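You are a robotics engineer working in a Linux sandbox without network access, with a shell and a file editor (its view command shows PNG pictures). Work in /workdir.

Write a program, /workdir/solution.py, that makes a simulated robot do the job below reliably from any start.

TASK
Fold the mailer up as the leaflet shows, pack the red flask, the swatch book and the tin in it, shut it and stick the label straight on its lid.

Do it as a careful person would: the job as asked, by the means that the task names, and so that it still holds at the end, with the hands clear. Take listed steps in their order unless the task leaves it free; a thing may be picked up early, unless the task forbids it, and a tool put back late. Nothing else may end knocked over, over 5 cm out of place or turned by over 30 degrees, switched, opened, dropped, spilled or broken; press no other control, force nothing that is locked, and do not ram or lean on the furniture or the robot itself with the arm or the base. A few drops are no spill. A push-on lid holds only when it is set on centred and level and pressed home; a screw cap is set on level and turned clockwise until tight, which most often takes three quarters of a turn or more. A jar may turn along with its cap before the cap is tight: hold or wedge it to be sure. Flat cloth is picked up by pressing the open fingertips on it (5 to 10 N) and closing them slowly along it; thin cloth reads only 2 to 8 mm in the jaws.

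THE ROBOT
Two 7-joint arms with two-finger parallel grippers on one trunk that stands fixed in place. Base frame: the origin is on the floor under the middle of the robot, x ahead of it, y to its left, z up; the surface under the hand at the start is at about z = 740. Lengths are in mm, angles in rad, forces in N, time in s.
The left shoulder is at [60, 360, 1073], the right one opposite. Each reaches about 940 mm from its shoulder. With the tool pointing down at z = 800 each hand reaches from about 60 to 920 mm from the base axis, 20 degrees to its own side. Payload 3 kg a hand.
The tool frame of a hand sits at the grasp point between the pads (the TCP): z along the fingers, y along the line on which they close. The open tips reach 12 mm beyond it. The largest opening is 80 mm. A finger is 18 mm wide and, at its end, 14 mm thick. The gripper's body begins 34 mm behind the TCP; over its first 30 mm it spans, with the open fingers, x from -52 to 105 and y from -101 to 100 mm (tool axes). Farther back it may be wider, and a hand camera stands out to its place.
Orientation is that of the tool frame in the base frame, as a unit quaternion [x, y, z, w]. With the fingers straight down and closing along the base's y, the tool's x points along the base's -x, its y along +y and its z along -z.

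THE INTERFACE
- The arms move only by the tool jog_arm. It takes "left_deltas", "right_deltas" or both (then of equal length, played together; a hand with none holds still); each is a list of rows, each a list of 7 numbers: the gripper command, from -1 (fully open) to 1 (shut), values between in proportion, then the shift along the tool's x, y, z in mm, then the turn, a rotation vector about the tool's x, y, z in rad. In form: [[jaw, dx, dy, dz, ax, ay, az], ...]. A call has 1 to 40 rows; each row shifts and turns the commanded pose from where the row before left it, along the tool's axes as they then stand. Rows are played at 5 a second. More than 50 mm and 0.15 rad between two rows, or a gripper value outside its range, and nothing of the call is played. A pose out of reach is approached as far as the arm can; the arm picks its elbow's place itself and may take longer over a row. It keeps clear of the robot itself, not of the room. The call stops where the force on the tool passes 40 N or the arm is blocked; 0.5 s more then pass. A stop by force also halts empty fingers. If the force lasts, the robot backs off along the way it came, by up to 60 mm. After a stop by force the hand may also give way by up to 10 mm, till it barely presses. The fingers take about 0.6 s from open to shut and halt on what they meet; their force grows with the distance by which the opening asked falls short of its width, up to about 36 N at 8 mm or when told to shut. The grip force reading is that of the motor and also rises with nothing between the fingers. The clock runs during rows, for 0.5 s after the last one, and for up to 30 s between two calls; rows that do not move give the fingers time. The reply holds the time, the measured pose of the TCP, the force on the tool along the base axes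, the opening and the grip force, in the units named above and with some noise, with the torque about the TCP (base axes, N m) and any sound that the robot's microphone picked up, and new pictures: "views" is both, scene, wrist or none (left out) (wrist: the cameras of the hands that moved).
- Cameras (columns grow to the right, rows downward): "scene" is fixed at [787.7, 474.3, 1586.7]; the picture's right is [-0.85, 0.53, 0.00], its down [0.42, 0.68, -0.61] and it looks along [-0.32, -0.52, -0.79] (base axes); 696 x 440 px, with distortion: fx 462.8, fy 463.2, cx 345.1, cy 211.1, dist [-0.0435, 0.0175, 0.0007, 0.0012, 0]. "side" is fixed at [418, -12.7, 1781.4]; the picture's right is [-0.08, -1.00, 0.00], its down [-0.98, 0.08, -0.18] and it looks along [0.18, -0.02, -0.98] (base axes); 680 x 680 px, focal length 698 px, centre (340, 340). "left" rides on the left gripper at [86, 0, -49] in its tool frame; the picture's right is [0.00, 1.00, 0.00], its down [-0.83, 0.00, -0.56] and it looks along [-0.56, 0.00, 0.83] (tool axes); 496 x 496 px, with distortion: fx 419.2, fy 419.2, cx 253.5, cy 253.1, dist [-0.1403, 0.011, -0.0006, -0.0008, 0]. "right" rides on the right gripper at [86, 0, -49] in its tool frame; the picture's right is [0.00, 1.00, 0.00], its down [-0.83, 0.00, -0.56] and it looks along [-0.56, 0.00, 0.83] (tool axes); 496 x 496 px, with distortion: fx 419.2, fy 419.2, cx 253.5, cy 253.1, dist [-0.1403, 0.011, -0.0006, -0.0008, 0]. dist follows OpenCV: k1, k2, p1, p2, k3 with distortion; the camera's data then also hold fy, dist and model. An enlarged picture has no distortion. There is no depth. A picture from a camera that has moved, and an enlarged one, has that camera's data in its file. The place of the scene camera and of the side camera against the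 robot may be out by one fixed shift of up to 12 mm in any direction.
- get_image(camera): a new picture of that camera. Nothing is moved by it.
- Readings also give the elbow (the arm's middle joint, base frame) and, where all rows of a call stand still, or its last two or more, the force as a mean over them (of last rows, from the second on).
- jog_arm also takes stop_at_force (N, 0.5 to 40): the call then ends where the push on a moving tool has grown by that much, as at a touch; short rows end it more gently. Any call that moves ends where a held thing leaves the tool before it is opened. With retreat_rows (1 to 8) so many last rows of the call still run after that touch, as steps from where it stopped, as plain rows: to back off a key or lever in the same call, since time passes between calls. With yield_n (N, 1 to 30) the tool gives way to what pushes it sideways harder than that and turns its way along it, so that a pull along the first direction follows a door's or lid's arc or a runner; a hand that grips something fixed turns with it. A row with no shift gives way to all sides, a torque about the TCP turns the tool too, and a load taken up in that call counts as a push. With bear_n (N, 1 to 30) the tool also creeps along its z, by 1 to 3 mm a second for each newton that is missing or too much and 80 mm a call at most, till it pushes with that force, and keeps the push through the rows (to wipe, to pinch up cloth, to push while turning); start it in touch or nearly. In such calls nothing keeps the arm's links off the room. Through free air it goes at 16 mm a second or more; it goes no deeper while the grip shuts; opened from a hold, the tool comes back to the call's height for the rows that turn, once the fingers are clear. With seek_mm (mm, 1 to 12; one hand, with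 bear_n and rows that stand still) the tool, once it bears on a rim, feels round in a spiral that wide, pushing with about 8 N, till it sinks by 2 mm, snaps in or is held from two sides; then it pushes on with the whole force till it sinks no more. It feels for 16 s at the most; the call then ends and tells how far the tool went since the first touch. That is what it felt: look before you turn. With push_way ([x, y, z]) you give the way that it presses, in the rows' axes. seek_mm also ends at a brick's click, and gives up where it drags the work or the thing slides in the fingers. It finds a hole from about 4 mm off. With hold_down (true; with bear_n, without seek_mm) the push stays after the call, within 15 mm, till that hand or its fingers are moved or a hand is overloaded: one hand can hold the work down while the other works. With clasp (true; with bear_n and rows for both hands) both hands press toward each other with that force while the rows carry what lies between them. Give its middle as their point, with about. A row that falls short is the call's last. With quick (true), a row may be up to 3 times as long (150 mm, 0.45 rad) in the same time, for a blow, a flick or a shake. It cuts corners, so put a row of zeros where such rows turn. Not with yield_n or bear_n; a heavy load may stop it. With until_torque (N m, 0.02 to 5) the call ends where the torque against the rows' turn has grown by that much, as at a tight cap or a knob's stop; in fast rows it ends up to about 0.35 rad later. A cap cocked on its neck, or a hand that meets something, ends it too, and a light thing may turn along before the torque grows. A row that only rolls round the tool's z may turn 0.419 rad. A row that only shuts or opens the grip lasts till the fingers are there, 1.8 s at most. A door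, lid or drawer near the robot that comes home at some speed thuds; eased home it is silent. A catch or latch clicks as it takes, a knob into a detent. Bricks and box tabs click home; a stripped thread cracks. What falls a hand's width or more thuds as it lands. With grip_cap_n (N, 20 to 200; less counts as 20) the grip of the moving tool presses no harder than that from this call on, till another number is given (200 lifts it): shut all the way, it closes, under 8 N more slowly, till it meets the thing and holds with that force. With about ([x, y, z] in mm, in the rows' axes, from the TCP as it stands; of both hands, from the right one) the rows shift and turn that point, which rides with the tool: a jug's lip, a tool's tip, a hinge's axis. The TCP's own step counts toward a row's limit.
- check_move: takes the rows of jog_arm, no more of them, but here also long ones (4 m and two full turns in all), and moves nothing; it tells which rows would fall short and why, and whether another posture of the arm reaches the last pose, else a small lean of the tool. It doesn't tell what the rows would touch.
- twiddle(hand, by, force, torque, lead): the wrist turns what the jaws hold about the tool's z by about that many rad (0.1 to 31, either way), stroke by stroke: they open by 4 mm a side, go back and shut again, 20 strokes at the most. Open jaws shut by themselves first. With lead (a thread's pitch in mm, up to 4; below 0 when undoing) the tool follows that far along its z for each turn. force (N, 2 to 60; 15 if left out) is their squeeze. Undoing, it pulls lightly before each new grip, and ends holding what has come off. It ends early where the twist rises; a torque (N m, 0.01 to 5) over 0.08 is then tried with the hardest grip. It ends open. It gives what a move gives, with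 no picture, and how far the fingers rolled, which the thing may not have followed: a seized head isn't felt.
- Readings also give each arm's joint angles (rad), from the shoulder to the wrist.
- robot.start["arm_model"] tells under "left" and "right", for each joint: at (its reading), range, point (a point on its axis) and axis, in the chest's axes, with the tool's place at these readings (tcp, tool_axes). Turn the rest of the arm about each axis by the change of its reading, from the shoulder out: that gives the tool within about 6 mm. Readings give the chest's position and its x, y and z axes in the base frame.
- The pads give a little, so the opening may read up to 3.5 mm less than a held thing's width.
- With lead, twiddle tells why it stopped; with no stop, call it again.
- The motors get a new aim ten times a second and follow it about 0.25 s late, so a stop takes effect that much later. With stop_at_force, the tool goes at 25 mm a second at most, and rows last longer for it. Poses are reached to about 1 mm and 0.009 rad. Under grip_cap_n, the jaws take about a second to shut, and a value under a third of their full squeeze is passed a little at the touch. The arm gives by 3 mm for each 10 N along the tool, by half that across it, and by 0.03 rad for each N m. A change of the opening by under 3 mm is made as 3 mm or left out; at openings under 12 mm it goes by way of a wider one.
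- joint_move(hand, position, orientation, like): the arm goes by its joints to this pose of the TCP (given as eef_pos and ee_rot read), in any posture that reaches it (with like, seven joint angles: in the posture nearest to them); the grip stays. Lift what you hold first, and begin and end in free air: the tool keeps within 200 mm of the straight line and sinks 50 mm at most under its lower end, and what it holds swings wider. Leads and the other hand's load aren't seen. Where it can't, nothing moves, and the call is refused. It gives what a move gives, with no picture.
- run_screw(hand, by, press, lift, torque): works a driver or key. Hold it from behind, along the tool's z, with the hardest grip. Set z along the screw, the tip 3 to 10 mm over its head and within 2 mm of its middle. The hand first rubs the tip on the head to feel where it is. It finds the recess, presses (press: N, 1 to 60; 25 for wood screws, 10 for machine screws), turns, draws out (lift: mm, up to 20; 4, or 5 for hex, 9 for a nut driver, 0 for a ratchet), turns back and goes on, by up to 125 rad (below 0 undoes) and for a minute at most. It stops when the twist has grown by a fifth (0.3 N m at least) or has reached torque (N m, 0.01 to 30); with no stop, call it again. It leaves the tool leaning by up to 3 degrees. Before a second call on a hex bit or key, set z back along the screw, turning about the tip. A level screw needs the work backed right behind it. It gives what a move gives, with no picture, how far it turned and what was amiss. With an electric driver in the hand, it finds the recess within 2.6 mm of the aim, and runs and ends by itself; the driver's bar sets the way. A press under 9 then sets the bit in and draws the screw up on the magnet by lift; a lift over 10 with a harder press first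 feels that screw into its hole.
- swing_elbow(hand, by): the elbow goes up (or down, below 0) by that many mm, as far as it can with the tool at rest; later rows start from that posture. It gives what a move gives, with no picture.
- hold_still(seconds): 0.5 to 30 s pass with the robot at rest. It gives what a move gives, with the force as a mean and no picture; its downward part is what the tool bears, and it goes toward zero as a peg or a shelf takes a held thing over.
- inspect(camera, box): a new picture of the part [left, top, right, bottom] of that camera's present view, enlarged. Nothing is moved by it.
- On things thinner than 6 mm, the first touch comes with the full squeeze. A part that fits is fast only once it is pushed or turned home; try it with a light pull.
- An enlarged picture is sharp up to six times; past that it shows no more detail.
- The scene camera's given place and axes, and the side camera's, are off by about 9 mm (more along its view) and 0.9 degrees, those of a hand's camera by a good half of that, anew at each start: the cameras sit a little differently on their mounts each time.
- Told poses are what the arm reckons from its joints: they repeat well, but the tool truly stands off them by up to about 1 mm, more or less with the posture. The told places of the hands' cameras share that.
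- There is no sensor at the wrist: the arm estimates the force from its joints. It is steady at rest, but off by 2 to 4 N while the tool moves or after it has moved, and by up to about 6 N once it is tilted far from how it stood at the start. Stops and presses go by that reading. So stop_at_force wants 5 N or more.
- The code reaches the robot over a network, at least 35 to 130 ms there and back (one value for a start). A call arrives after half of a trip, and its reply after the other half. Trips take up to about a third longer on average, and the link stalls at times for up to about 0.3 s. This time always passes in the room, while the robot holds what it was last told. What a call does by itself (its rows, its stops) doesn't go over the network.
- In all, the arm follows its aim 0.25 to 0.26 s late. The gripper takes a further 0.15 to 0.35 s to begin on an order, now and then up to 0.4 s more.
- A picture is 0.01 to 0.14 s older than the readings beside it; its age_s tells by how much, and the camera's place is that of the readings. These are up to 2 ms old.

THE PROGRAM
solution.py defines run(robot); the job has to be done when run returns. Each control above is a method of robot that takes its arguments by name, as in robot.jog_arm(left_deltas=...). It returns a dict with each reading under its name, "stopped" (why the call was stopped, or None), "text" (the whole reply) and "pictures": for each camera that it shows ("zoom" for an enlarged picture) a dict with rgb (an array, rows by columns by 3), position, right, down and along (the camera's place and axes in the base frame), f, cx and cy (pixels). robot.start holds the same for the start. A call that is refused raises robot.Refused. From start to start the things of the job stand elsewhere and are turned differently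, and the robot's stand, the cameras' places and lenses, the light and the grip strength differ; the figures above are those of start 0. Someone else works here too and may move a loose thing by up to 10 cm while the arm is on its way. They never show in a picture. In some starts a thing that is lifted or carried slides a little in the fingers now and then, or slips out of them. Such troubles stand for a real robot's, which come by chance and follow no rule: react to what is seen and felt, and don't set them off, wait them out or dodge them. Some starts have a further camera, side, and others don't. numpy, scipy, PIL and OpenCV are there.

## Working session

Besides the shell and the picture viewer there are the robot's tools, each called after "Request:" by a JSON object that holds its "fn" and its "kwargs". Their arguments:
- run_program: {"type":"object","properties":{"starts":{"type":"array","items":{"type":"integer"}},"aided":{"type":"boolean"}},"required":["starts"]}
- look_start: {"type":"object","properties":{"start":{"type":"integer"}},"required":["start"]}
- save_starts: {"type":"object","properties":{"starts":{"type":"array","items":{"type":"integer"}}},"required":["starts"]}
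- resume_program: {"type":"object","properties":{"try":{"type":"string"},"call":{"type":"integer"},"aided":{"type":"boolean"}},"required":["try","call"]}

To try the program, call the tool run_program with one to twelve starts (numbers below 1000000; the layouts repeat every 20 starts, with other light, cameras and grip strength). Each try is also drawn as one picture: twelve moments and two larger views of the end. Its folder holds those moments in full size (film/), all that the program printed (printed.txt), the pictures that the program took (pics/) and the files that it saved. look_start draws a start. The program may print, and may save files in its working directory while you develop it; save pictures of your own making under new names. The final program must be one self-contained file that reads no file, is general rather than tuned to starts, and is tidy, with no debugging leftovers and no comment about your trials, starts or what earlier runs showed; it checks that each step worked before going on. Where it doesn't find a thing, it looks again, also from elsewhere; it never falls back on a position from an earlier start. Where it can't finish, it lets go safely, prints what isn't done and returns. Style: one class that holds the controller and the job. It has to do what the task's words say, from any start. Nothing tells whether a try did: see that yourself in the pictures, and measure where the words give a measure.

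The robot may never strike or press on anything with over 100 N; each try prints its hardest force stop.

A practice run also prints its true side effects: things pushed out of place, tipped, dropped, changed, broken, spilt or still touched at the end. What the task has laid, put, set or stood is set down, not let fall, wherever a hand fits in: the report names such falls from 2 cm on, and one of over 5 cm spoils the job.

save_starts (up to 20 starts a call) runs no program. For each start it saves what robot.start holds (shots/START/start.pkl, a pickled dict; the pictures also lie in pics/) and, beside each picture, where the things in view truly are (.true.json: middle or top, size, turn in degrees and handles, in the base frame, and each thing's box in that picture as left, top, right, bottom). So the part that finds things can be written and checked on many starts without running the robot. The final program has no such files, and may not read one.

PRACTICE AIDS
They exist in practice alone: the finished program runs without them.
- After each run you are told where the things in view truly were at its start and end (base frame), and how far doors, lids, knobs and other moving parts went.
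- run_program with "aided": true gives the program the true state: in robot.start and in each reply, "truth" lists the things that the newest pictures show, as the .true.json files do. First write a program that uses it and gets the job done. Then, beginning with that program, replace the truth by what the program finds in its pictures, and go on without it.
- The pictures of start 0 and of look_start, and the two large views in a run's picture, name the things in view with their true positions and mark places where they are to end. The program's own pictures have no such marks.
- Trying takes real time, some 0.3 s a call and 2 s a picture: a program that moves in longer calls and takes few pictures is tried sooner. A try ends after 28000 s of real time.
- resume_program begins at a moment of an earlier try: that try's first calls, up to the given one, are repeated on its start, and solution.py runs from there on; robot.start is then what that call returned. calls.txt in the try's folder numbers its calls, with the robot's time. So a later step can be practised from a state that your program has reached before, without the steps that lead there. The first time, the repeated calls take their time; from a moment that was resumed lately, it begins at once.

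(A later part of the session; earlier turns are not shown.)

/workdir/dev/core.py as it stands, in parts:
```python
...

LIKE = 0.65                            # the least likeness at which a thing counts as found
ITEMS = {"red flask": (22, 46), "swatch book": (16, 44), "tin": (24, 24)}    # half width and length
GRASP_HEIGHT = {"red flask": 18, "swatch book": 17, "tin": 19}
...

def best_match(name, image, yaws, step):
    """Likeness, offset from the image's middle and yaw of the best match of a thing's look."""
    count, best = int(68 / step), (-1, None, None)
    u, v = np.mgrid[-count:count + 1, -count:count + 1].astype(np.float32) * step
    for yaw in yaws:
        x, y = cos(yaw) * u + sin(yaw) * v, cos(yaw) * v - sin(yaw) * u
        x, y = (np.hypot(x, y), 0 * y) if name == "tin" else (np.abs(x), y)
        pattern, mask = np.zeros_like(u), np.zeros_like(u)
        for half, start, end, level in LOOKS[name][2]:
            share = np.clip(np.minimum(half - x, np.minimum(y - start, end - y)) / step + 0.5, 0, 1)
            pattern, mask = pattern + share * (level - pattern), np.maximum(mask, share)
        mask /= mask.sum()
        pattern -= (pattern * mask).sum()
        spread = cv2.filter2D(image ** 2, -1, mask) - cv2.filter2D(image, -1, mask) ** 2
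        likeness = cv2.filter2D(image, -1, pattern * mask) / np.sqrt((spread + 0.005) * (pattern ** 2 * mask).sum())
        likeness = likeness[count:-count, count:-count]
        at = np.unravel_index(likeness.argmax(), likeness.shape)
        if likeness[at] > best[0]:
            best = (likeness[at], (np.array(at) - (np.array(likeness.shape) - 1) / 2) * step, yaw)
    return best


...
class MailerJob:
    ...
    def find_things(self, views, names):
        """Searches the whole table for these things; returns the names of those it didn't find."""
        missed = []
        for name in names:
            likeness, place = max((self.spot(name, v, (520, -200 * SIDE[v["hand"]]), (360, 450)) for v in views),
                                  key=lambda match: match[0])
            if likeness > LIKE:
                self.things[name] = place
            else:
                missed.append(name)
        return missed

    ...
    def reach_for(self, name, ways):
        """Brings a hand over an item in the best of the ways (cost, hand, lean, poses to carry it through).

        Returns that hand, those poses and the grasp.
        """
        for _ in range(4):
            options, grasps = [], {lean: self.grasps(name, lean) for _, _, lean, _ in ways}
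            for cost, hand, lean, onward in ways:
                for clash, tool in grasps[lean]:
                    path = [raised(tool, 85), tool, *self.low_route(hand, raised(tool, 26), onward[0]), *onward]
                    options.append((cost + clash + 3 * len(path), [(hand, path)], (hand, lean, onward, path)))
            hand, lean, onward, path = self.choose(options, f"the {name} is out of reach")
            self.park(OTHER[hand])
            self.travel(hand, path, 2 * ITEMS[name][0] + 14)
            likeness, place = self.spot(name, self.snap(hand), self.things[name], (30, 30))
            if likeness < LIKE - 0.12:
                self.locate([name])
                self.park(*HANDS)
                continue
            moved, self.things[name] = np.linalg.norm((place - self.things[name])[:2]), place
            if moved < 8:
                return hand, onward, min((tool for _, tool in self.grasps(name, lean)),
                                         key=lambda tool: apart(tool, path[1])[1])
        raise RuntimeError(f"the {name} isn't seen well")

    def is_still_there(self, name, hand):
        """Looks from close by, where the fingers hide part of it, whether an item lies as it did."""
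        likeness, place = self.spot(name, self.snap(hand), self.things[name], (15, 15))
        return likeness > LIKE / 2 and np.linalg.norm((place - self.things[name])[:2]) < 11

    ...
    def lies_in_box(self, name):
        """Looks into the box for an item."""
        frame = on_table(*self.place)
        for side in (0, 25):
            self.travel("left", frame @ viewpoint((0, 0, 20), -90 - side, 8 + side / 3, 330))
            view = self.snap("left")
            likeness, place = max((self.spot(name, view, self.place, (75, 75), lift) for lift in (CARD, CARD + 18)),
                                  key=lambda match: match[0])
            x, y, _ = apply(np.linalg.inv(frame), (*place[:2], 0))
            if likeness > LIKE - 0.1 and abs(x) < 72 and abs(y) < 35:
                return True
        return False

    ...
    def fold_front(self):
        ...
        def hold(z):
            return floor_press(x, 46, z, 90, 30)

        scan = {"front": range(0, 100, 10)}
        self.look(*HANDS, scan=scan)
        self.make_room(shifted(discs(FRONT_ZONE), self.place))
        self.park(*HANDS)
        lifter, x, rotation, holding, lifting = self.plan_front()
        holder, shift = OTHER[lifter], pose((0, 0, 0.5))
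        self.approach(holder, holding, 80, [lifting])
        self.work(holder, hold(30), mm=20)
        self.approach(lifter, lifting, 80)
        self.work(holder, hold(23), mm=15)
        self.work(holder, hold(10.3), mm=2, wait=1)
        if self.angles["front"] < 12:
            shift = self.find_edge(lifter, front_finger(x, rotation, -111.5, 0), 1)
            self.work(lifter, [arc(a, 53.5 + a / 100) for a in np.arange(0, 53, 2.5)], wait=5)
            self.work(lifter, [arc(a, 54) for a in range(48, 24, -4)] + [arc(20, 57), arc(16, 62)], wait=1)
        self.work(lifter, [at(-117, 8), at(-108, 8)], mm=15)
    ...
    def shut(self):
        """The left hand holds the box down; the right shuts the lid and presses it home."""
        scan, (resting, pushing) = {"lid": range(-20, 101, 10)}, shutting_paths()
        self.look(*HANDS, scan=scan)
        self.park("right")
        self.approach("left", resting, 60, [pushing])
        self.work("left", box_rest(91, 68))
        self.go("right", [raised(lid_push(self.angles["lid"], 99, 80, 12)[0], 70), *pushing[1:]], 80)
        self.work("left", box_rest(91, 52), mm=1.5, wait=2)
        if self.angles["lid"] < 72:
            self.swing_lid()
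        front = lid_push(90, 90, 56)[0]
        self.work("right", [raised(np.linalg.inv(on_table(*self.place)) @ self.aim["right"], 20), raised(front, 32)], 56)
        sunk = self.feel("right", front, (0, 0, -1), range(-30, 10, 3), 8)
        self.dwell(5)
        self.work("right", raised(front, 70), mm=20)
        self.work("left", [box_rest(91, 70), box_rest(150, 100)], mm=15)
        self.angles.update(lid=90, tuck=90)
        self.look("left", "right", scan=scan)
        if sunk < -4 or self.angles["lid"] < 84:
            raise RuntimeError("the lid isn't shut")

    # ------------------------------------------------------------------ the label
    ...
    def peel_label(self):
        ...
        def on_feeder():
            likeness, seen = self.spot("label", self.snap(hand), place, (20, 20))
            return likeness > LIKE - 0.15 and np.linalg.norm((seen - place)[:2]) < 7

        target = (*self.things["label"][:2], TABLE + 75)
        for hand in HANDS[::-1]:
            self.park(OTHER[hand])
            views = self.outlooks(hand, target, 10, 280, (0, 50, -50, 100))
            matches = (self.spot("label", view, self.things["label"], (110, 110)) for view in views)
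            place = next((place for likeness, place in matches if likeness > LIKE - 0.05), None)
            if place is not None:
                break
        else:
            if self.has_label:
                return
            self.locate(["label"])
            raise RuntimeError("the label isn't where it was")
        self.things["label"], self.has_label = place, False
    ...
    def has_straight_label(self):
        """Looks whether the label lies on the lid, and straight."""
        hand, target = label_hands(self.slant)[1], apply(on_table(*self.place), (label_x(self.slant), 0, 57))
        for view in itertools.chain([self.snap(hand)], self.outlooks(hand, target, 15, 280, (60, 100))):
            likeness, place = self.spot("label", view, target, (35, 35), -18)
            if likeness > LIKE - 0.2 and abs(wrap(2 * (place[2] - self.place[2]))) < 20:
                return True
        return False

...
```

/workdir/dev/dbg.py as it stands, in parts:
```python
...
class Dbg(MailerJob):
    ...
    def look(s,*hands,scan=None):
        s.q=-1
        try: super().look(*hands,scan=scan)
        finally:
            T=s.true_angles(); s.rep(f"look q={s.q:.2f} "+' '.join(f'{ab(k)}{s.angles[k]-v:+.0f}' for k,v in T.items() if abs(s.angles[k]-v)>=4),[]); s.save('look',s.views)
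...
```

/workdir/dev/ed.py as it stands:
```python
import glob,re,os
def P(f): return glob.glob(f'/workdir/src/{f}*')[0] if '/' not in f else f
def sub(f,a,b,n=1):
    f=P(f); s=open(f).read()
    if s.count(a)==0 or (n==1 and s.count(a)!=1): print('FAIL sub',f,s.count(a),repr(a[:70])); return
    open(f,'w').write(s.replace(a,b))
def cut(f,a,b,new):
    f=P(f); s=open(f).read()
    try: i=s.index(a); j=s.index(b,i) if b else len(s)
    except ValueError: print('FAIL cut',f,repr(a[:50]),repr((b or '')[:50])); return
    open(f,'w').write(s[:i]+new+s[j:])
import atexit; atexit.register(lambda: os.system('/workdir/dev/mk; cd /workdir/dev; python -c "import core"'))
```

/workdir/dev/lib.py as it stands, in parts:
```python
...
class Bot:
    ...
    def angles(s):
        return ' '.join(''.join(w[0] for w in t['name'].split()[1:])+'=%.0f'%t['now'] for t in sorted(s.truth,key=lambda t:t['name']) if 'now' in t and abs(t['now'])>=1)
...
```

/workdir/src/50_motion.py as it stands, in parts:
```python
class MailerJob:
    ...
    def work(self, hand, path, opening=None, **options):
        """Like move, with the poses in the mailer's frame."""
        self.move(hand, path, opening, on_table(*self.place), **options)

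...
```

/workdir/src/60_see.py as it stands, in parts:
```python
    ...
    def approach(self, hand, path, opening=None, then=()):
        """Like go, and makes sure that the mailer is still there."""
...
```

```bash
cd /workdir; cat src/50_motion.py
```

```text
class MailerJob:
    """The controller of both arms and the job itself."""

    tries = 4                                            # how often a step is tried

    def __init__(self, robot):
        self.robot = robot
        self.state = dict(robot.start)
        self.aim = {h: self.measured(h) for h in HANDS}
        self.jaws = {h: self.state[h + "_opening"] for h in HANDS}
        self.arms = {h: self.build_arm(h) for h in HANDS}
        self.mount = {h: np.zeros(6) for h in HANDS}     # how each camera sits off its told place
        self.place = np.zeros(3)                         # x, y and yaw of the mailer
        self.angles = dict.fromkeys(CREASES, 0.0)
        self.tint = {}                                   # the table's colour in each camera
        self.things = {}                                 # x, y and yaw of what lies on the table
        self.slant, self.has_label = 50, False           # the grip on the label, and whether it is held
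        self.last_hand, self.holder = "left", None       # the hand that moved last, and that holds the mailer
        self.clicked, self.troubled = False, False
        self.edge, self.room = None, None                # the table's front edge and its free room

    # ------------------------------------------------------------------ a model of the arms

    def measured(self, hand):
        return pose(self.state[hand + "_eef_pos"],
                    Rotation.from_quat(self.state[hand + "_ee_rot"]).as_matrix())

    def posture(self, hand):
        """The arm's joint angles, as a list of one posture."""
        return np.array([self.state[hand + "_joint angles"]], float)

    def build_arm(self, hand):
        """The joints of an arm, and balls that fill its links."""
        model, chest = self.robot.start["arm_model"][hand], vec(*self.state["chest position"])
        points, axes = np.array(model["point"]) + chest, np.array(model["axis"], float)
        axes /= np.linalg.norm(axes, axis=1)[:, None]
        twists, ranges = np.zeros((7, 1, 4, 4)), np.array(model["range"], float)
        twists[:, 0, :3, :3], twists[:, 0, :3, 3] = np.cross(np.eye(3), axes[:, None]), np.cross(points, axes)
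        ranges[3, 0] = STRETCHED
        tool = pose(np.array(model["tcp"]) + chest, spin(rotvec(np.array(model["tool_axes"]).T)))
        inward, forward, up = SIDE[hand] * axes[5], SIDE[hand] * axes[4], -tool[:3, 2]
        wrist, flange = points[4], points[6]
        rods = [(0, points[0], points[0] - (0, 0, 330), 75), (2, points[0], points[2], 62),
                (3, points[3] - 45 * axes[3], points[3] + 45 * axes[3], 60),
                (4, wrist - 384 * forward, wrist - 230 * forward, 56),
                (4, wrist - 220 * forward + 30 * inward, wrist + 80 * inward, 50),
                (5, wrist, flange + 107 * up, 50), (5, flange + 112 * up, flange + 20 * up, 46)]
        rods += [(6, apply(tool, a), apply(tool, b), radius) for a, b, radius in HAND_RODS]
        balls = np.array([(link, *middle, radius) for link, a, b, radius in rods for middle in
                          np.linspace(a, b, int(np.linalg.norm(b - a) / 25) + 2)])
        return {"rest": np.array(model["at"]), "ranges": ranges, "points": points, "axes": axes, "twists": twists,
                "tool": tool, "links": balls[:, 0].astype(int), "middles": balls[:, 1:4], "radii": balls[:, 4]}

    def links(self, hand, postures):
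        """For each posture: how far each link is moved from where the arm's model has it."""
        angles, twists = (postures - self.arms[hand]["rest"]).T[..., None, None], self.arms[hand]["twists"]
        steps = np.eye(4) + np.sin(angles) * twists + (1 - np.cos(angles)) * (twists @ twists)
        return np.stack(list(itertools.accumulate(steps, np.matmul)), axis=1)

    def balls(self, hand, postures):
        """For each posture: the middles of the balls that fill the arm."""
        frames = self.links(hand, postures)[:, self.arms[hand]["links"], :3]
        return np.einsum("knij,nj->kni", frames[..., :3], self.arms[hand]["middles"]) + frames[..., 3]

    def follow(self, hand, goal, postures):
        """The postures after the least move that takes the tool to a nearby pose, and which get there."""
        arm = self.arms[hand]
        for _ in range(12):
            frames = self.links(hand, postures)
            tools = frames[:, -1] @ arm["tool"]
            errors = np.hstack([(goal[:3, 3] - tools[:, :3, 3]) / 300,
                                rotvec(goal[:3, :3] @ tools[:, :3, :3].swapaxes(1, 2))])
            there = np.abs(errors).max(axis=1) < 0.01
            if there.all():
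                break
            axes, points = (np.einsum("knij,nj->kni", frames[..., :3, :3], arm[k]) for k in ("axes", "points"))
            slopes = np.dstack([np.cross(axes, tools[:, None, :3, 3] - frames[..., :3, 3] - points) / 300, axes])
            steps = slopes @ np.linalg.solve(slopes.swapaxes(1, 2) @ slopes + 1e-4 * np.eye(6), errors[..., None])
            postures = postures + steps[..., 0] * 0.2 / np.abs(steps).max(axis=1).clip(0.2)
        return postures, there

    def leeway(self, hand, postures):
        """For each posture: how far the joints are from their ends and the links from what is below; 1 is ample."""
        arm, links = self.arms[hand], self.arms[hand]["links"] % 6 > 0
        spare = np.minimum(postures - arm["ranges"][:, 0], arm["ranges"][:, 1] - postures).min(axis=1)
        x, y, z = np.moveaxis(self.balls(hand, postures)[:, links] - (0, 0, TABLE), 2, 0)
        if "label" in self.things:
            z = np.minimum(z, np.hypot(z - footprint("label")[-1], gaps_to("label", self.things["label"], x, y)))
        return np.minimum((spare - 0.03) / 0.32, ((z - arm["radii"][links]).min(axis=1) - 8) / 30)

    def arm_gap(self, hand, postures, others):
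        """For each posture and each of the other arm: how far they are apart; hands may come nearer."""
        mine, theirs = self.balls(hand, postures), self.balls(OTHER[hand], others)
        radii = self.arms[hand]["radii"] - 18 * (self.arms[hand]["links"] > 4)
        gaps = cdist(mine.reshape(-1, 3), theirs.reshape(-1, 3)).reshape(*mine.shape[:2], *theirs.shape[:2])
        return (gaps - radii[:, None, None] - radii).min(axis=(1, 3))

    def postures_for(self, hand, tool):
        """Postures that reach a pose, with the elbow in many places."""
        postures, low = np.array(ramp(ELBOWS, (7, 7, 7))), self.arms[hand]["ranges"][6, 0]
        for goal in self.route(hand, self.parked(hand), tool)[1::2] + [tool]:
            postures, _ = self.follow(hand, goal, postures)
        postures[:, 6] = low + (postures[:, 6] - low) % (2 * np.pi)
        return postures

    def rehearse(self, hand, path, others):
        """Postures over the start of a path and at its end, and their strain beside each of the other arm's."""
        def strain(share):
            return np.where(share > 0, 200 * (1 - share).clip(0) ** 2, np.inf)

        path = [only_pose(step) for step in path]
        top = over(path[0])
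        starts = postures = self.postures_for(hand, top)
        leeway, gap = np.ones(len(starts)), np.full((len(starts), len(others)), np.inf)
        for goal in [top, between(top, path[0], 0.35), between(top, path[0], 0.7), *path]:
            postures, there = self.follow(hand, goal, postures)
            leeway = np.minimum(leeway, there * self.leeway(hand, postures))
            starts, postures, gap, leeway = (values[leeway > 0] for values in (starts, postures, gap, leeway))
            if not len(starts):
                break
            gap = np.minimum(gap, self.arm_gap(hand, postures, others))
        return starts, postures, strain(leeway)[:, None] + strain((gap - 10) / 50)

    def plan(self, hand, path, then=(), frame=np.eye(4)):
        """The least strain of a path, and the postures to begin it in, the best first.

        then lists paths that the other hand takes while this one stays at the end of its own.
        """
        starts, ends, strains = self.rehearse(hand, posed(frame, path), self.posture(OTHER[hand]))
        strains = strains[:, 0] + 2 * np.abs(starts - self.posture(hand)).max(axis=1) + 3 * np.abs(starts[:, 2])
        for later in then:
            if np.isfinite(strains).any():
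                strains += self.rehearse(OTHER[hand], posed(frame, later), ends)[2].min(axis=0, initial=np.inf)
        return strains.min(initial=np.inf), starts[np.argsort(strains)[:np.isfinite(strains).sum()]]

    def choose(self, options, failure):
        """The best choice among options (cost, works, choice), a work being what plan takes.

        After trouble, the next best get a chance.
        """
        best, choice = np.inf, None
        for cost, works, option in sorted(options, key=lambda option: option[0]):
            cost += self.troubled * np.random.uniform(0, 40)
            for done, work in enumerate(works):
                cost += self.plan(*work)[0] if cost + 6 * (len(works) - done) < best else np.inf
            if cost < best:
                best, choice = cost, option
        if choice is None:
            raise RuntimeError(failure)
        return choice

    # ------------------------------------------------------------------ moving

    def call(self, control, **arguments):
        reply = getattr(self.robot, control)(**arguments)
        self.state.update(reply)
        self.clicked |= any("heard" in line and "click" in line for line in reply.get("text", "").splitlines())
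        return reply

    def cut(self, hand, path, mm, rad):
        """Cuts a path into steps (pose, opening) that are mm and rad apart at the most."""
        steps = [(self.aim[hand], self.jaws[hand])]
        for goal in path:
            start, before = steps[-1]
            goal, opening = goal if isinstance(goal, tuple) else (goal, before)
            count = int(max(np.divide(apart(start, goal), (mm, rad))) - 1e-6) + 1
            steps += [(between(start, goal, part), before + part * (opening - before))
                      for part in np.arange(1, count + 1) / count]
        return steps[1:]

    def rows(self, hand, steps):
        rows, start = [], self.aim[hand]
        for goal, opening in steps:
            step, start = np.linalg.inv(start) @ goal, goal
            rows.append([float(v) for v in (np.clip(1 - opening / 40, -1, 1), *step[:3, 3], *rotvec(step[:3, :3]))])
        return rows

    def move(self, hand, path=None, opening=None, frame=np.eye(4), mm=40, rad=0.14, wait=0, loaded=False):
        """Moves a hand to a step or along a path of them; the jaws go to opening as it sets off.

        It goes on past a few poses that are out of reach and, unless the hand is loaded, where card
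        slides out of the fingers.  Any other stop raises RuntimeError.
        """
        path = [self.aim[hand]] if path is None else posed(frame, path)
        self.jaws[hand], self.last_hand = self.jaws[hand] if opening is None else opening, hand
        steps, other, hitches = self.cut(hand, path, mm, rad), OTHER[hand], 0
        steps += steps[-1:] * wait
        while steps:
            reply = self.call("jog_arm", **{hand + "_deltas": self.rows(hand, steps[:40])})
            stopped, row = reply["stopped"], re.search(r"(?:stopped in|the arm can:) row (\d+)", reply["text"])
            done = min(int(row[1]) if row else 40, len(steps))
            (self.aim[hand], self.jaws[hand]), steps = steps[done - 1], steps[done - bool(stopped):]
            if not (stopped or row):
                continue
            self.aim[hand], hitches = self.measured(hand), hitches + 1
            if stopped:
                held, self.aim[other] = self.aim[other], self.measured(other)
                if loaded or "left the tool" not in stopped:
                    raise RuntimeError(stopped)
                if self.distance(other, held) > 2:
                    self.move(other, held, mm=2)
            if hitches > 4:
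                raise RuntimeError("a path is out of reach")
            steps = self.cut(hand, steps, mm + 0.01, rad + 0.001)
        if self.distance(hand, path[-1]) > 20:
            self.aim[hand] = self.measured(hand)
            raise RuntimeError("a pose is out of reach")

    def is_in_reach(self, hand, tool):
        reply = self.robot.check_move(**{hand + "_deltas": self.rows(hand, [(tool, self.jaws[hand])])})
        return "no clear posture" not in reply["text"]

    def distance(self, hand, step):
        return apart(self.measured(hand), only_pose(step))[0]

    def work(self, hand, path, opening=None, **options):
        """Like move, with the poses in the mailer's frame."""
        self.move(hand, path, opening, on_table(*self.place), **options)

    def grip(self, hand, opening):
        """Opens or shuts the jaws; returns how far apart they end."""
        self.move(hand, opening=opening, wait=4)
        return self.state[hand + "_opening"]

    def dwell(self, seconds):
        """Keeps a crease bent, so that it springs back less."""
        self.call("hold_still", seconds=seconds)

    def route(self, hand, start, goal):
        """A way from pose to pose that turns the wrist the way its last joint allows."""
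        def tilt_and_yaw(frame):
            fingers = frame[:3, 2]
            axis = np.cross((0, 0, -1), fingers)
            tilt = axis / (np.linalg.norm(axis) + 1e-9) * np.arccos(np.clip(-fingers[2], -1, 1))
            stop = heading(frame[:3, 3] - self.arms[hand]["points"][0]) + 45 * SIDE[hand]
            return np.r_[frame[:3, 3], tilt, stop + (heading(spin(-tilt) @ frame[:3, 0]) - stop) % 360]

        a, b = tilt_and_yaw(start), tilt_and_yaw(goal)
        count = int(np.linalg.norm((b - a) / vec(120, 120, 120, 0.4, 0.4, 0.4, 24))) + 1
        return [pose(k[:3], spin(k[3:6]) @ upright(k[6])) for k in np.linspace(a, b, count + 1)[1:]]

    def rise(self, hand):
        """Raises a hand to the travel height; where the arm is too cramped for that, with the hand set upright."""
        tool = self.aim[hand]
        for goal, slack in ((tool, 1), (pose(tool[:3, 3], upright(heading(tool[:3, 0]))), 40)):
            if self.aim[hand][2, 3] < TRAVEL_HEIGHT - slack:
                with contextlib.suppress(RuntimeError):
                    self.move(hand, over(goal), mm=48)
        if self.aim[hand][2, 3] < TRAVEL_HEIGHT - 40:
            raise RuntimeError("the hand can't be raised")

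    def swing(self, hand, goal, postures):
        """Takes a hand to a pose by its joints, in one of the first of these postures; tells whether it could."""
        for like in postures[:6:2] if len(postures) > 4 else postures:
            with contextlib.suppress(self.robot.Refused):
                reply = self.call("joint_move", hand=hand, position=goal[:3, 3].tolist(), like=like.tolist(),
                                  orientation=Rotation.from_matrix(goal[:3, :3]).as_quat().tolist())
                self.aim[hand], self.last_hand = goal, hand
                if reply["stopped"]:
                    self.aim = {h: self.measured(h) for h in HANDS}
                    raise RuntimeError(reply["stopped"])
                return True
        return False

    def stopovers(self, hand, posture):
        """Yields at each place from which to swing into a posture: here, halfway there, parked, halfway again."""
        yield
        for halve in (True, False, True) if len(posture) else ():
            middle = (self.posture(hand) + posture) / 2
            stop = over(self.links(hand, middle)[0, -1] @ self.arms[hand]["tool"]) if halve else self.parked(hand)
            if self.swing(hand, stop, middle if halve else self.plan(hand, [stop])[1]):
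                yield

    def travel(self, hand, path, opening=None, then=(), frame=np.eye(4)):
        """Goes up, across in the posture that suits a path best, and down to that path's first step."""
        postures, first = self.plan(hand, path, then, frame)[1], posed(frame, path)[0]
        postures = postures if len(postures) else self.plan(hand, [first])[1]
        first, opening = first if isinstance(first, tuple) else (first, opening)
        self.rise(hand)
        if not any(self.swing(hand, over(first), postures) for _ in self.stopovers(hand, postures[:1])):
            self.move(hand, self.route(hand, self.aim[hand], over(first)), mm=48)
        if first[2, 3] < TRAVEL_HEIGHT or opening not in (None, self.jaws[hand]):
            self.move(hand, first, opening, mm=48)

    def go(self, hand, path, opening=None, then=()):
        """Like travel, with the poses in the mailer's frame."""
        self.travel(hand, path, opening, then, on_table(*self.place))

    def feel(self, hand, start, way, distances, give=1.9):
        """How far a hand goes from a pose along a way, both in the mailer's frame, until it is held back by give.

        It stops at each of the distances; where nothing holds it back, the answer is infinite.
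        """
        direction, lags = turn("z", self.place[2]) @ way, []
        for distance in distances:
            self.work(hand, pose(distance * vec(*way)) @ start, mm=3, wait=1)
            lags.append((self.aim[hand] - self.measured(hand))[:3, 3] @ direction)
            if lags[-1] - lags[0] > give:
                return distance - (lags[-1] - lags[0])
        return np.inf

    def last_first(self, hands):
        """These hands with the one that moved last first, as it is the one that can always get out."""
        return sorted(hands, key=lambda hand: hand != self.last_hand)

    def park(self, *hands):
        for hand in self.last_first(hands):
            if self.distance(hand, self.parked(hand)) > 20:
                self.travel(hand, self.parked(hand))

    @staticmethod
    def parked(hand):
        return pose((480, -500 * SIDE[hand], TABLE + 290), upright(180))

    def withdraw(self):
        """Lets go and brings both hands clear."""
        hands, self.holder = self.last_first(HANDS), None
        for hand in hands:
            if self.measured(hand)[2, 3] < TRAVEL_HEIGHT - 60:
                with contextlib.suppress(RuntimeError):
                    if self.state[hand + "_opening"] > 1.5:
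                        self.grip(hand, min(80, self.state[hand + "_opening"] + 14))
                with contextlib.suppress(RuntimeError):
                    self.move(hand, self.aim[hand] @ pose((0, 0, -30)), mm=5)
        for hand in hands * 3:
            try:
                self.park(hand)
            except RuntimeError:
                away = (self.measured(hand) - self.measured(OTHER[hand]))[:3, 3] * (1, 1, 0)
                with contextlib.suppress(RuntimeError):
                    self.move(hand, pose(40 * away / (np.linalg.norm(away) + 1)) @ self.aim[hand], mm=10)
```

```bash
cd /workdir; cp -r src tmp/src_113; cat > tmp/e1.py <<'E'
import sys; sys.path.insert(0,'/workdir/dev')
from ed import *
sub('85','''        if sunk < -4 or self.angles["lid"] < 84:
            raise RuntimeError("the lid isn't shut")
''','''        if sunk < -4 or self.angles["lid"] < 72:
            raise RuntimeError("the lid isn't shut")
        self.angles["lid"] = 91
''')
sub('80','self.approach(holder, holding, 80, [lifting])\n        self.work(holder, hold(30)','self.approach(holder, holding, 50, [lifting])\n        self.work(holder, hold(30)')
E
python tmp/e1.py; sleep 200; cat tmp/o1.txt tmp/o2.txt; cat src/60_see.py
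```

```text
    # ------------------------------------------------------------------ seeing the mailer

    def snap(self, hand):
        """A picture from a hand, undistorted and balanced so that the table is grey."""
        shot = self.call("get_image", camera=hand)["pictures"][hand]
        focal = shot["f"]
        lens = np.array([[focal, 0, shot["cx"]], [0, shot.get("fy", focal), shot["cy"]], [0, 0, 1]])
        plain = np.array([[focal, 0, CANVAS / 2], [0, focal, CANVAS / 2], [0, 0, 1]])
        maps = cv2.initUndistortRectifyMap(lens, np.array(shot.get("dist", np.zeros(5)), float), None,
                                           plain, (CANVAS, CANVAS), cv2.CV_32FC1)
        raw = shot["rgb"].astype(np.float32)
        if hand not in self.tint:
            light = raw[raw[..., 1] >= np.median(raw[..., 1])] + 1
            self.tint[hand] = np.median(light / light[:, 1:2], axis=0)
        raw /= self.tint[hand] * np.percentile(raw[..., 1], 80)
        rgb = cv2.remap(raw, *maps, cv2.INTER_LINEAR, borderMode=cv2.BORDER_REPLICATE)
        red, green, blue = cv2.split(rgb)
        axes = np.column_stack([shot[k] for k in ("right", "down", "along")])
        view = {"hand": hand, "rgb": rgb, "focal": focal, "told": pose(shot["position"], spin(rotvec(axes))),
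                "card": (red - blue) / (red + blue + 0.1) / CARD_HUE}
        hidden = 1 - cv2.remap(np.ones(raw.shape[:2], np.uint8), *maps, cv2.INTER_NEAREST)
        self.hide_robot(view, hidden)
        view["hidden"] = cv2.dilate(hidden, np.ones((7, 7), np.uint8))
        view["card"][cv2.blur(red - 1.9 * green, (3, 3)) > 0.05] = 0
        return view

    def camera(self, view, mount=None):
        mount = self.mount[view["hand"]] if mount is None else mount
        return view["told"] @ pose(mount[:3], spin(np.radians(mount[3:]))), view["focal"]

    def hide_robot(self, view, mask):
        """Marks the parts of a picture that show the fingers or the other arm."""
        camera, other = self.camera(view), OTHER[view["hand"]]
        for hand in HANDS:
            gap = self.state[hand + "_opening"] / 2
            for sign in (-1, 1):
                finger = [(x, sign * (gap + y), z) for x in (-12, 12)
                          for y, z in ((-2, 14), (17, 14), (-2, -40), (30, -40))]
                corners = apply(self.measured(hand), finger)
                if np.all((corners - camera[0][:3, 3]) @ camera[0][:3, 2] > 15):
                    fill_hull(mask, project(camera, corners))
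        middles, radii = self.balls(other, self.posture(other))[0], self.arms[other]["radii"]
        depths = (middles - camera[0][:3, 3]) @ camera[0][:3, 2]
        for pixel, depth, radius in zip(project(camera, middles), depths, radii):
            if depth > radius:
                cv2.circle(mask, tuple(int(v) for v in pixel), int(1.15 * camera[1] * radius / depth), 1, -1)

    def overlap(self, views, place, angles):
        """How well the mailer, so placed and folded, covers what is card and nothing else."""
        total = 0.0
        for view in views:
            if "votes" not in view:
                votes = (np.clip(view["card"], 0.25, 0.75) - 0.5) * 4 * (1 - view["hidden"])
                view["votes"] = cv2.resize(votes, None, fx=0.5, fy=0.5, interpolation=cv2.INTER_AREA)
            total += float((view["votes"] * silhouette(self.camera(view), place, angles, 0.5)).sum())
        return total

    def match_edges(self, view, camera, place, angles, reach):
        """Points on the mailer's outline, their normals, and how far out along them the card ends."""
        pixels = project(camera, placed(EDGES, place, angles))
        way = project(camera, placed(EDGES, place, angles, 1)) - pixels
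        normals = way[:, ::-1] * (1, -1) / (np.linalg.norm(way, axis=1, keepdims=True) + 1e-9)
        probes = pixels[:, None] + normals[:, None] * vec(-3.5, -2, -0.7, 0.7, 2, 3.5)[:, None]
        inside = pick_pixels(silhouette(camera, place, angles, 3), 3 * probes + 1, how=cv2.INTER_NEAREST)
        flip = (inside == (0, 0, 0, 1, 1, 1)).all(axis=1)
        normals[flip] *= -1
        usable = flip | (inside == (1, 1, 1, 0, 0, 0)).all(axis=1)
        usable &= (np.linalg.norm(way, axis=1) > 0.3) & (pick_pixels(view["hidden"], probes, 1).max(axis=1) == 0)
        index = np.flatnonzero(usable)
        if not len(index):
            return index, normals[index], pixels[index], np.zeros(0)
        steps = np.arange(-reach - 2, reach + 2.1, 0.5)
        lines = pixels[index, None] + normals[index, None] * steps[:, None]
        card = pick_pixels(view["card"], lines) - 0.5
        ends = (card[:, 4:-5] > 0) & (card[:, 5:-4] <= 0) & (card[:, :-9] > 0.15) & (card[:, 9:] < -0.1)
        ends &= pick_pixels(view["hidden"], lines, 1)[:, 9:] == 0
        found = steps[4:-5] + 0.5 * card[:, 4:-5] / np.maximum(card[:, 4:-5] - card[:, 5:-4], 1e-6)
        found = np.where(ends, found, 999)
        return index, normals[index], pixels[index], found[np.arange(len(index)), np.abs(found).argmin(axis=1)]

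    def fit(self, views, slack, reaches=(12, 8, 5, 3, 3), calibrate=False):
        """Fits the mailer's outline to the pictures; returns the share of it that was found.

        slack tells how far each crease may be off.  To calibrate fits the cameras' mounts too.
        """
        def unpack(x):
            return x[:3], dict(zip(CREASES, x[3:-12])), dict(zip(HANDS, x[-12:].reshape(2, 6)))

        def residuals(x):
            place, angles, mounts = unpack(x)
            return np.concatenate([
                ((project(self.camera(v, mounts[v["hand"]]), placed(EDGES[index], place, angles))
                  - pixels) * normals).sum(axis=1) - found
                for v, (index, normals, pixels, found) in zip(views, matches)])

        prior = np.r_[self.place, list(self.angles.values()), self.mount["left"], self.mount["right"]]
        spread = np.r_[20, 20, 8, [slack.get(c, 0) for c in CREASES], calibrate * np.tile([4, 4, 4, .4, .4, .4], 2)]
        free, x = np.flatnonzero(spread), prior.copy()
        for reach in reaches:
            place, angles, mounts = unpack(x)
            matches = [self.match_edges(v, self.camera(v, mounts[v["hand"]]), place, angles, reach) for v in views]
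            error = residuals(x)
            slopes = np.column_stack([(residuals(x + 0.05 * np.eye(len(x))[k]) - error) / 0.05 for k in free])
            step = np.zeros(len(free))
            for _ in range(5):
                weights = (np.abs(error) < 99) / (1 + ((error + slopes @ step) / (0.25 * reach)) ** 2) / 3
                step = -np.linalg.solve((slopes.T * weights) @ slopes + np.diag(spread[free] ** -2.0),
                                        (slopes.T * weights) @ error + (x - prior)[free] / spread[free] ** 2)
            x[free] += step
        self.place, self.angles, self.mount = unpack(x)
        return np.sum(np.abs(error + slopes @ step) < 1.5) / max(len(error), 60)

    def find_blank(self, views):
        """Searches the whole table for the flat blank; returns how much of it was seen."""
        step, middle, half = 6, on_table(500, 0, 0), (600, 780)
        votes = sum(seen_from_above((np.clip(v["card"], 0.25, 0.75) - 0.5) * 4 * (1 - v["hidden"]),
                                    self.camera(v), middle, *half, step) for v in views).clip(-1, 1)
        best = (-1, None)
        for yaw in range(0, 360, 6):
            shape = np.zeros((101, 101), np.uint8)
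            corners = placed(CORNERS, (0, 0, yaw), dict.fromkeys(CREASES, 0))[:, 1::-1] / step + 50
            for panel in range(len(PANELS)):
                fill_hull(shape, corners[CORNERS[:, 0] == panel])
            pattern = 1.5 * shape - 0.5 * cv2.dilate(shape, np.ones((7, 7), np.uint8))
            scores = cv2.matchTemplate(votes.astype(np.float32), pattern.astype(np.float32), cv2.TM_CCORR)
            _, score, _, (column, row) = cv2.minMaxLoc(scores / np.abs(pattern).sum())
            if score > best[0]:
                best = (score, vec(500 - half[0] + (row + 50) * step, (column + 50) * step - half[1], wrap(yaw)))
        self.place = best[1]
        return best[0]

    def search(self, views, scan):
        """The place, and the angles of the creases to scan, with which the mailer covers the card best."""
        place, angles = self.place.copy(), dict(self.angles)
        best = self.overlap(views, place, angles)
        for size in (32, 16, 8, 4, 2):
            moves = [(sign * size * move, {}) for move in np.diag([1, 1, 0.4]) for sign in (-1, 1)]
            moves += [(0, {crease: angle}) for crease, choices in scan.items() for angle in choices]
            for _ in range(6):
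                before = best
                for shift, change in moves:
                    score = self.overlap(views, place + shift, {**angles, **change})
                    if score > best + 6:
                        best, place, angles = score, place + shift, {**angles, **change}
                if best == before:
                    break
        return place, angles

    def outlooks(self, hand, target, slant, distance, turns):
        """Yields a picture from each of these directions that the hand can take up."""
        for offset in turns:
            goal = viewpoint(target, 180 + SIDE[hand] * offset, slant, distance)
            if self.plan(hand, [goal])[0] < 100 and goal[0, 3] > LOOK_LIMIT:
                self.travel(hand, goal)
                yield self.snap(hand)

    def look(self, *hands, scan=None):
        """Finds anew where the mailer lies and how it is folded; scan lists angles to try for creases."""
        scan, views = scan or {}, []
        for hand in self.last_first(hands):
            self.rise(hand)
        points = placed(CORNERS, self.place, self.angles)
        target = (points.min(axis=0) + points.max(axis=0)) / 2 * (1, 1, 0.7) + (0, 0, 0.3 * TABLE)
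        sources = itertools.cycle([self.outlooks(h, target, 30, 440, (65, 125, 95, 30)) for h in hands])
        for _ in range(4 * len(hands)):
            views += itertools.islice(next(sources), 1)
            if len(views) < 2:
                continue
            before = self.place, self.angles
            self.place, self.angles = self.search(views[-2:], scan)
            slack = {c: 12 if c in scan else 1.5 + 0.03 * abs(a) for c, a in self.angles.items()}
            if self.fit(views[-2:], slack, (8, 5, 3, 3)) > 0.5:
                return
            self.place, self.angles = before
        raise RuntimeError("the mailer isn't seen as expected")

    def approach(self, hand, path, opening=None, then=()):
        """Like go, and makes sure that the mailer is still there."""
        self.go(hand, path, opening, then)
        views, before = [self.snap(hand)], self.place
        place, _ = self.search(views, {})
        gain = self.overlap(views, place, self.angles) - self.overlap(views, before, self.angles)
        if gain > 1500 and np.linalg.norm((place - before) * (1, 1, 2)) > 10:
            self.look(hand)
            if np.linalg.norm((self.place - before) * (1, 1, 2)) > 15:
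                raise RuntimeError("the mailer was moved")
            self.go(hand, path, opening, then)
```

```bash
cd /workdir; for i in $(seq 55); do if pgrep -f ev2.py >/dev/null; then sleep 10; else break; fi; done; cat tmp/o1.txt tmp/o2.txt
```

```text
# 0
  labe NOfar    31 max [0.61 0.62 0.67]
  labe NOfeeder 16 max [0.28 0.29 0.31]
  labe far      31 min [0.77 0.77 0.77] med 0.81 err [1.6 1.6 2. ]
  labe feeder   28 min [0.69 0.69 0.69] med 0.79 err [1.7 2.2 2.2]
  labe lid      9 min [0.73 0.77 0.78] med 0.79 err [1.8 2.1 3.7]
  red  NOfar    24 max [0.03 0.1  0.14]
  red  NOnear   33 max [0.36 0.39 0.41]
  red  box      57 min [0.74 0.76 0.79] med 0.86 err [2.5 2.6 2.8]
  red  far      24 min [0.59 0.6  0.65] med 0.84 err [1.9 1.9 2.2]
  red  low      17 min [0.62 0.71 0.72] med 0.74 err [6.4 6.7 9.4]
  red  near     33 min [0.76 0.78 0.8 ] med 0.83 err [3.7 4.2 4.2]
  tin NObox    40 max [0.09 0.09 0.12]
  tin NOfar    27 max [0. 0. 0.]
  tin NOnear   27 max [0.   0.   0.01]
  tin box      17 min [0.85 0.85 0.85] med 0.86 err [1.7 2.6 3.2]
  tin far      27 min [0.64 0.72 0.72] med 0.79 err [1.5 1.9 2. ]
  tin low      20 min [0.71 0.72 0.72] med 0.74 err [2.  2.  3.5]
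  tin near     27 min [0.79 0.79 0.8 ] med 0.83 err [2.2 3.8 5.4]
314
# 1.5,12,.002
  labe NOfar    31 max [0.54 0.54 0.55]
  labe NOfeeder 16 max [0.43 0.43 0.45]
  labe far      31 min [0.71 0.71 0.71] med 0.76 err [1.6 1.7 2. ]
  labe feeder   28 min [0.62 0.62 0.62] med 0.76 err [2.  2.2 2.3]
  labe lid      9 min [0.76 0.79 0.8 ] med 0.82 err [1.7 2.6 3.7]
  red  NOfar    24 max [0.1  0.19 0.19]
  red  NOnear   33 max [0.39 0.4  0.4 ]
  red  box      57 min [0.82 0.85 0.86] med 0.92 err [2.5 2.6 3.2]
  red  far      24 min [0.74 0.74 0.77] med 0.87 err [1.6 1.6 1.9]
  red  low      17 min [0.66 0.72 0.72] med 0.76 err [5.1 5.7 8.7]
  red  near     33 min [0.82 0.84 0.85] med 0.90 err [3.6 4.2 4.2]
  tin NObox    40 max [0.13 0.13 0.16]
  tin NOfar    27 max [0.03 0.03 0.03]
  tin NOnear   27 max [0.12 0.12 0.12]
  tin box      17 min [0.9 0.9 0.9] med 0.91 err [1.7 2.6 3.2]
  tin far      27 min [0.7  0.78 0.78] med 0.85 err [1.7 1.9 2. ]
  tin low      20 min [0.78 0.79 0.8 ] med 0.82 err [1.7 2.  3.5]
  tin near     27 min [0.84 0.85 0.85] med 0.89 err [2.2 3.8 5.4]
346
```

```bash
cd /workdir; (EV=2 python tmp/ev2.py rtl 2,7,.001 > tmp/o3.txt 2>&1 &) ; python tmp/ev2.py s 1.5,12,.002 2,9,.001 > tmp/o4.txt 2>&1; for i in $(seq 20); do if pgrep -f ev2.py >/dev/null; then sleep 10; else break; fi; done; cat tmp/o3.txt tmp/o4.txt
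```

```text
Still running in the background as job /tmp/bash_jobs.1000/b5831d8d9cd7 (pid 17941).
```

```bash
cd /workdir; cat tmp/o3.txt tmp/o4.txt; ps aux | grep ev2 | grep -v grep | cut -c1-150
```

```text
# 2,7,.001
  labe NOfar    31 max [0.49 0.5  0.5 ]
  labe NOfeeder 16 max [0.44 0.44 0.44]
  labe far      31 min [0.69 0.69 0.69] med 0.71 err [1.6 1.7 2. ]
  labe feeder   28 min [0.6  0.61 0.61] med 0.73 err [2.  2.2 2.2]
  labe lid      9 min [0.76 0.8  0.8 ] med 0.82 err [1.7 2.6 3.7]
  red  NOfar    24 max [0.13 0.2  0.21]
  red  NOnear   33 max [0.37 0.39 0.41]
  red  box      57 min [0.83 0.85 0.87] med 0.92 err [2.5 2.6 3.2]
  red  far      24 min [0.75 0.76 0.79] med 0.85 err [1.6 1.6 1.9]
  red  low      17 min [0.65 0.65 0.69] med 0.73 err [6.2 6.5 9.4]
  red  near     33 min [0.8  0.82 0.82] med 0.88 err [3.6 4.2 4.2]
  tin NObox    40 max [0.13 0.13 0.16]
  tin NOfar    27 max [0.   0.   0.01]
  tin NOnear   27 max [0.14 0.14 0.14]
  tin box      17 min [0.89 0.9  0.9 ] med 0.91 err [1.7 2.6 3.2]
  tin far      27 min [0.71 0.77 0.78] med 0.85 err [1.5 1.9 2. ]
  tin low      20 min [0.78 0.78 0.8 ] med 0.83 err [1.9 2.  3.5]
  tin near     27 min [0.82 0.83 0.84] med 0.88 err [2.2 3.8 5.4]
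373
# 1.5,12,.002
  swat NObox    34 max [0.32 0.33 0.53]
  swat NOfar    56 max [0.5  0.5  0.53]
  swat NOnear   67 max [0.4  0.41 0.46]
  swat box      68 min [0.6  0.64 0.65] med 0.73 err [2.5 2.9 3.2]
  swat far      56 min [0.85 0.86 0.87] med 0.89 err [1.9 2.2 2.4]
  swat low      37 min [0.65 0.66 0.68] med 0.78 err [4.2 4.4 5.5]
  swat near     67 min [0.73 0.73 0.76] med 0.85 err [2.9 3.2 4.8]
445
```

```bash
cd /workdir; pkill -f ev2.py; cat > tmp/e1.py <<'E'
import sys; sys.path.insert(0,'/workdir/dev')
from ed import *
sub('35','''LIKE = 0.65                            # the least likeness at which a thing counts as found
''','''FOUND, CONFIRMED = 0.63, 0.54          # the least likeness of a thing that is searched for, and of one that is expected
''')
sub('35','''def best_match(name, image, yaws, step):
    """Likeness, offset from the image's middle and yaw of the best match of a thing's look."""
    count, best = int(68 / step), (-1, None, None)
''','''def outlined(image, step):
    """An image, with step mm to the pixel, without its grain and without broad shadows."""
    image = image.astype(np.float32)
    return cv2.GaussianBlur(image, (0, 0), 1.5 / step) - cv2.GaussianBlur(image, (0, 0), 12 / step)


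def best_match(name, image, yaws, step):
    """Likeness, offset from the image's middle and yaw of the best match of a thing's look."""
    image, count, best = outlined(image, step), int(68 / step), (-1, None, None)
''')
sub('35','''        mask /= mask.sum()
''','''        pattern, mask = outlined(pattern, step), mask / mask.sum()
''')
sub('35','spread + 0.005','spread + 0.002')
sub('65','likeness > LIKE:','likeness > FOUND:')
sub('75','likeness < LIKE - 0.12','likeness < CONFIRMED')
sub('75','likeness > LIKE / 2','likeness > CONFIRMED')
sub('75','likeness > LIKE - 0.1 ','likeness > CONFIRMED ')
sub('85','likeness > LIKE - 0.15','likeness > CONFIRMED')
sub('85','likeness > LIKE - 0.05','likeness > FOUND')
sub('85','likeness > LIKE - 0.2','likeness > CONFIRMED')
E
python tmp/e1.py; grep -n LIKE dev/core.py dev/dbg.py; cat tmp/v.py tmp/k.py; ls runs 2>/dev/null | tail -3; ls | head -30; sed -n 1,60p tmp/ev.py
```

```text
import sys; sys.path.insert(0,'/workdir/tmp')
from k import *
from dry import Dry
J=Dry(1)
def view_of(c):
    j=J; h=c['args']['camera']; j.mount,j.tint=c['mount'],dict(c['tint']); j.place,j.angles=c['place'],c['angles']
    for k in HANDS:
        j.state[k+'_joint angles']=c['joints'][k]; j.state[k+'_opening']=c['opening'][k]
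        j.state[k+'_eef_pos']=c['tools'][k][:3,3]; j.state[k+'_ee_rot']=Rotation.from_matrix(c['tools'][k][:3,:3]).as_quat()
    j.call=lambda *a,**k: {'pictures':c['pictures']}
    return MailerJob.snap(j,h)
def rgb8(v): return np.clip(v['rgb']*170,0,255).astype('uint8')[...,::-1]
if __name__=='__main__':
    ims=[]
    for run,st,n in ((113,61,479),(109,41,464),(113,78,183),(113,78,185)):
        c=next(c for c in calls(run,st) if c['n']==n); v=view_of(c); t=c['known']['swatch book']
        p=seen_from_above(v['rgb'],J.camera(v),raised(on_table(*t['centre'][:2],t['yaw']),16),70,70,.5)
        w=seen_from_above(whiteness(v['rgb']),J.camera(v),raised(on_table(*t['centre'][:2],t['yaw']),16),70,70,.5)
        ims.append(np.vstack([cv2.resize(rgb8(v),(281,281)),np.clip(p*170,0,255).astype('uint8')[...,::-1],cv2.cvtColor(np.clip(128+w*300,0,255).astype('uint8'),8)]))
    cv2.imwrite('/workdir/tmp/a.png',np.hstack(ims))
import sys,pickle; sys.path.insert(0,'/workdir/dev')
from core import *
np.set_printoptions(precision=1,suppress=True,linewidth=200)
def calls(run,st):
    f=open(f'/workdir/runs/{run}_start{st}/calls.pkl','rb')
    while True:
        try: yield pickle.load(f)
        except EOFError: return
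if __name__=='__main__':
  for st in (24,32,33):
    p=None
    for c in calls(107,st):
        t=c['true'].get('right top',0)
        if p is not None and c['n']>260 and abs(t-p)>3 and t>85: print(st,c['n'],c['fn'],p,t,c['true']['back'],c['true']['front'])
        p=t
  for st in (24,33,29,25):
    print('#',st)
    for c in calls(107,st):
        if c['fn'] in('lay_label',) and c['control']=='jog_arm':
            F=np.linalg.inv(on_table(*c['known']['mailer']['centre'][:2],c['known']['mailer']['yaw'])); l=c['known']['label']
            print(c['n'],list(c['args'])[0][:1],apply(F,l['centre']),round(wrap(l['yaw']-c['known']['mailer']['yaw'])),l['tilt'],[(F@c['tools'][h])[:3,3] for h in HANDS if c['tools'][h][2,3]<1000],'li',c['true']['lid'])
113_start77
113_start78
114_start60
dev
log.txt
pics
runs
shots
solution.py
src
start0
tmp
import sys,pickle,collections,time; sys.path.insert(0,'/workdir/dev')
from core import *
import core
cv2.setNumThreads(1)
def cases():
    D=pickle.load(open('/workdir/tmp/ds.pkl','rb')); out=[]; feeder={}
    for d in D:
        K=d['known']; fn=d['fn']; key=d['id'][:2]
        if 'label' in K and abs(K['label'][0][2]-815)<1: feeder.setdefault(key,K['label'])
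        def add(kind,name,lift=0,t=None):
            t=t or K[name]; p=vec(*t[0][:2],t[1]); px=project(d['cam'],vec(*t[0]))
            if np.abs(px-280).max()>230 or d['hidden'][int(px[1]),int(px[0])]: return
            h=LOOKS[name][1]+lift
            F=raised(on_table(*p[:2],0),h); pts=project(d['cam'],apply(F,grid((-200,200),(-200,200),(0,))))
            out.append(dict(kind=kind,name=name,lift=lift,p=p,id=d['id'],rgb=np.clip(d['rgb'].astype(np.float32)*150,0,255).astype(np.uint8),hidden=np.packbits(d['hidden']>0),cam=d['cam']))
        if fn in('pick_up','reach_for','is_still_there'):
            n=min(ITEMS,key=lambda n:np.linalg.norm(K[n][0][:2]-d['tool'][:2,3]))
            if np.linalg.norm(K[n][0][:2]-d['tool'][:2,3])<25: add('near' if d['tool'][2,3]>820 else 'low',n)
        elif fn=='lies_in_box':
            for n in ITEMS:
                inside=np.linalg.norm(vec(*K[n][0][:2])-K['mailer'][0][:2])<80
                if inside: add('box',n,CARD)
                else: add('NObox',n,CARD,K['mailer'])
        elif fn in('on_feeder','outlooks') and key in feeder:
            add('feeder' if abs(K['label'][0][2]-815)<1 and K['label'][2]<5 else 'NOfeeder','label',0,feeder[key])
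        elif fn in('has_straight_label','press_label') and abs(K['label'][0][2]-796)<3: add('lid','label',-18)
        elif fn=='overview':
            for n in LOOKS:
                if n in K and (d['hand']=='right')==(n=='label') and K[n][0][2] in(748,749,815): add('far',n)
    return out
if __name__=='__main__':
    C=cases(); pickle.dump(C,open('/workdir/tmp/cases.pkl','wb')); print(collections.Counter((c['kind'],c['name']) for c in C))
```

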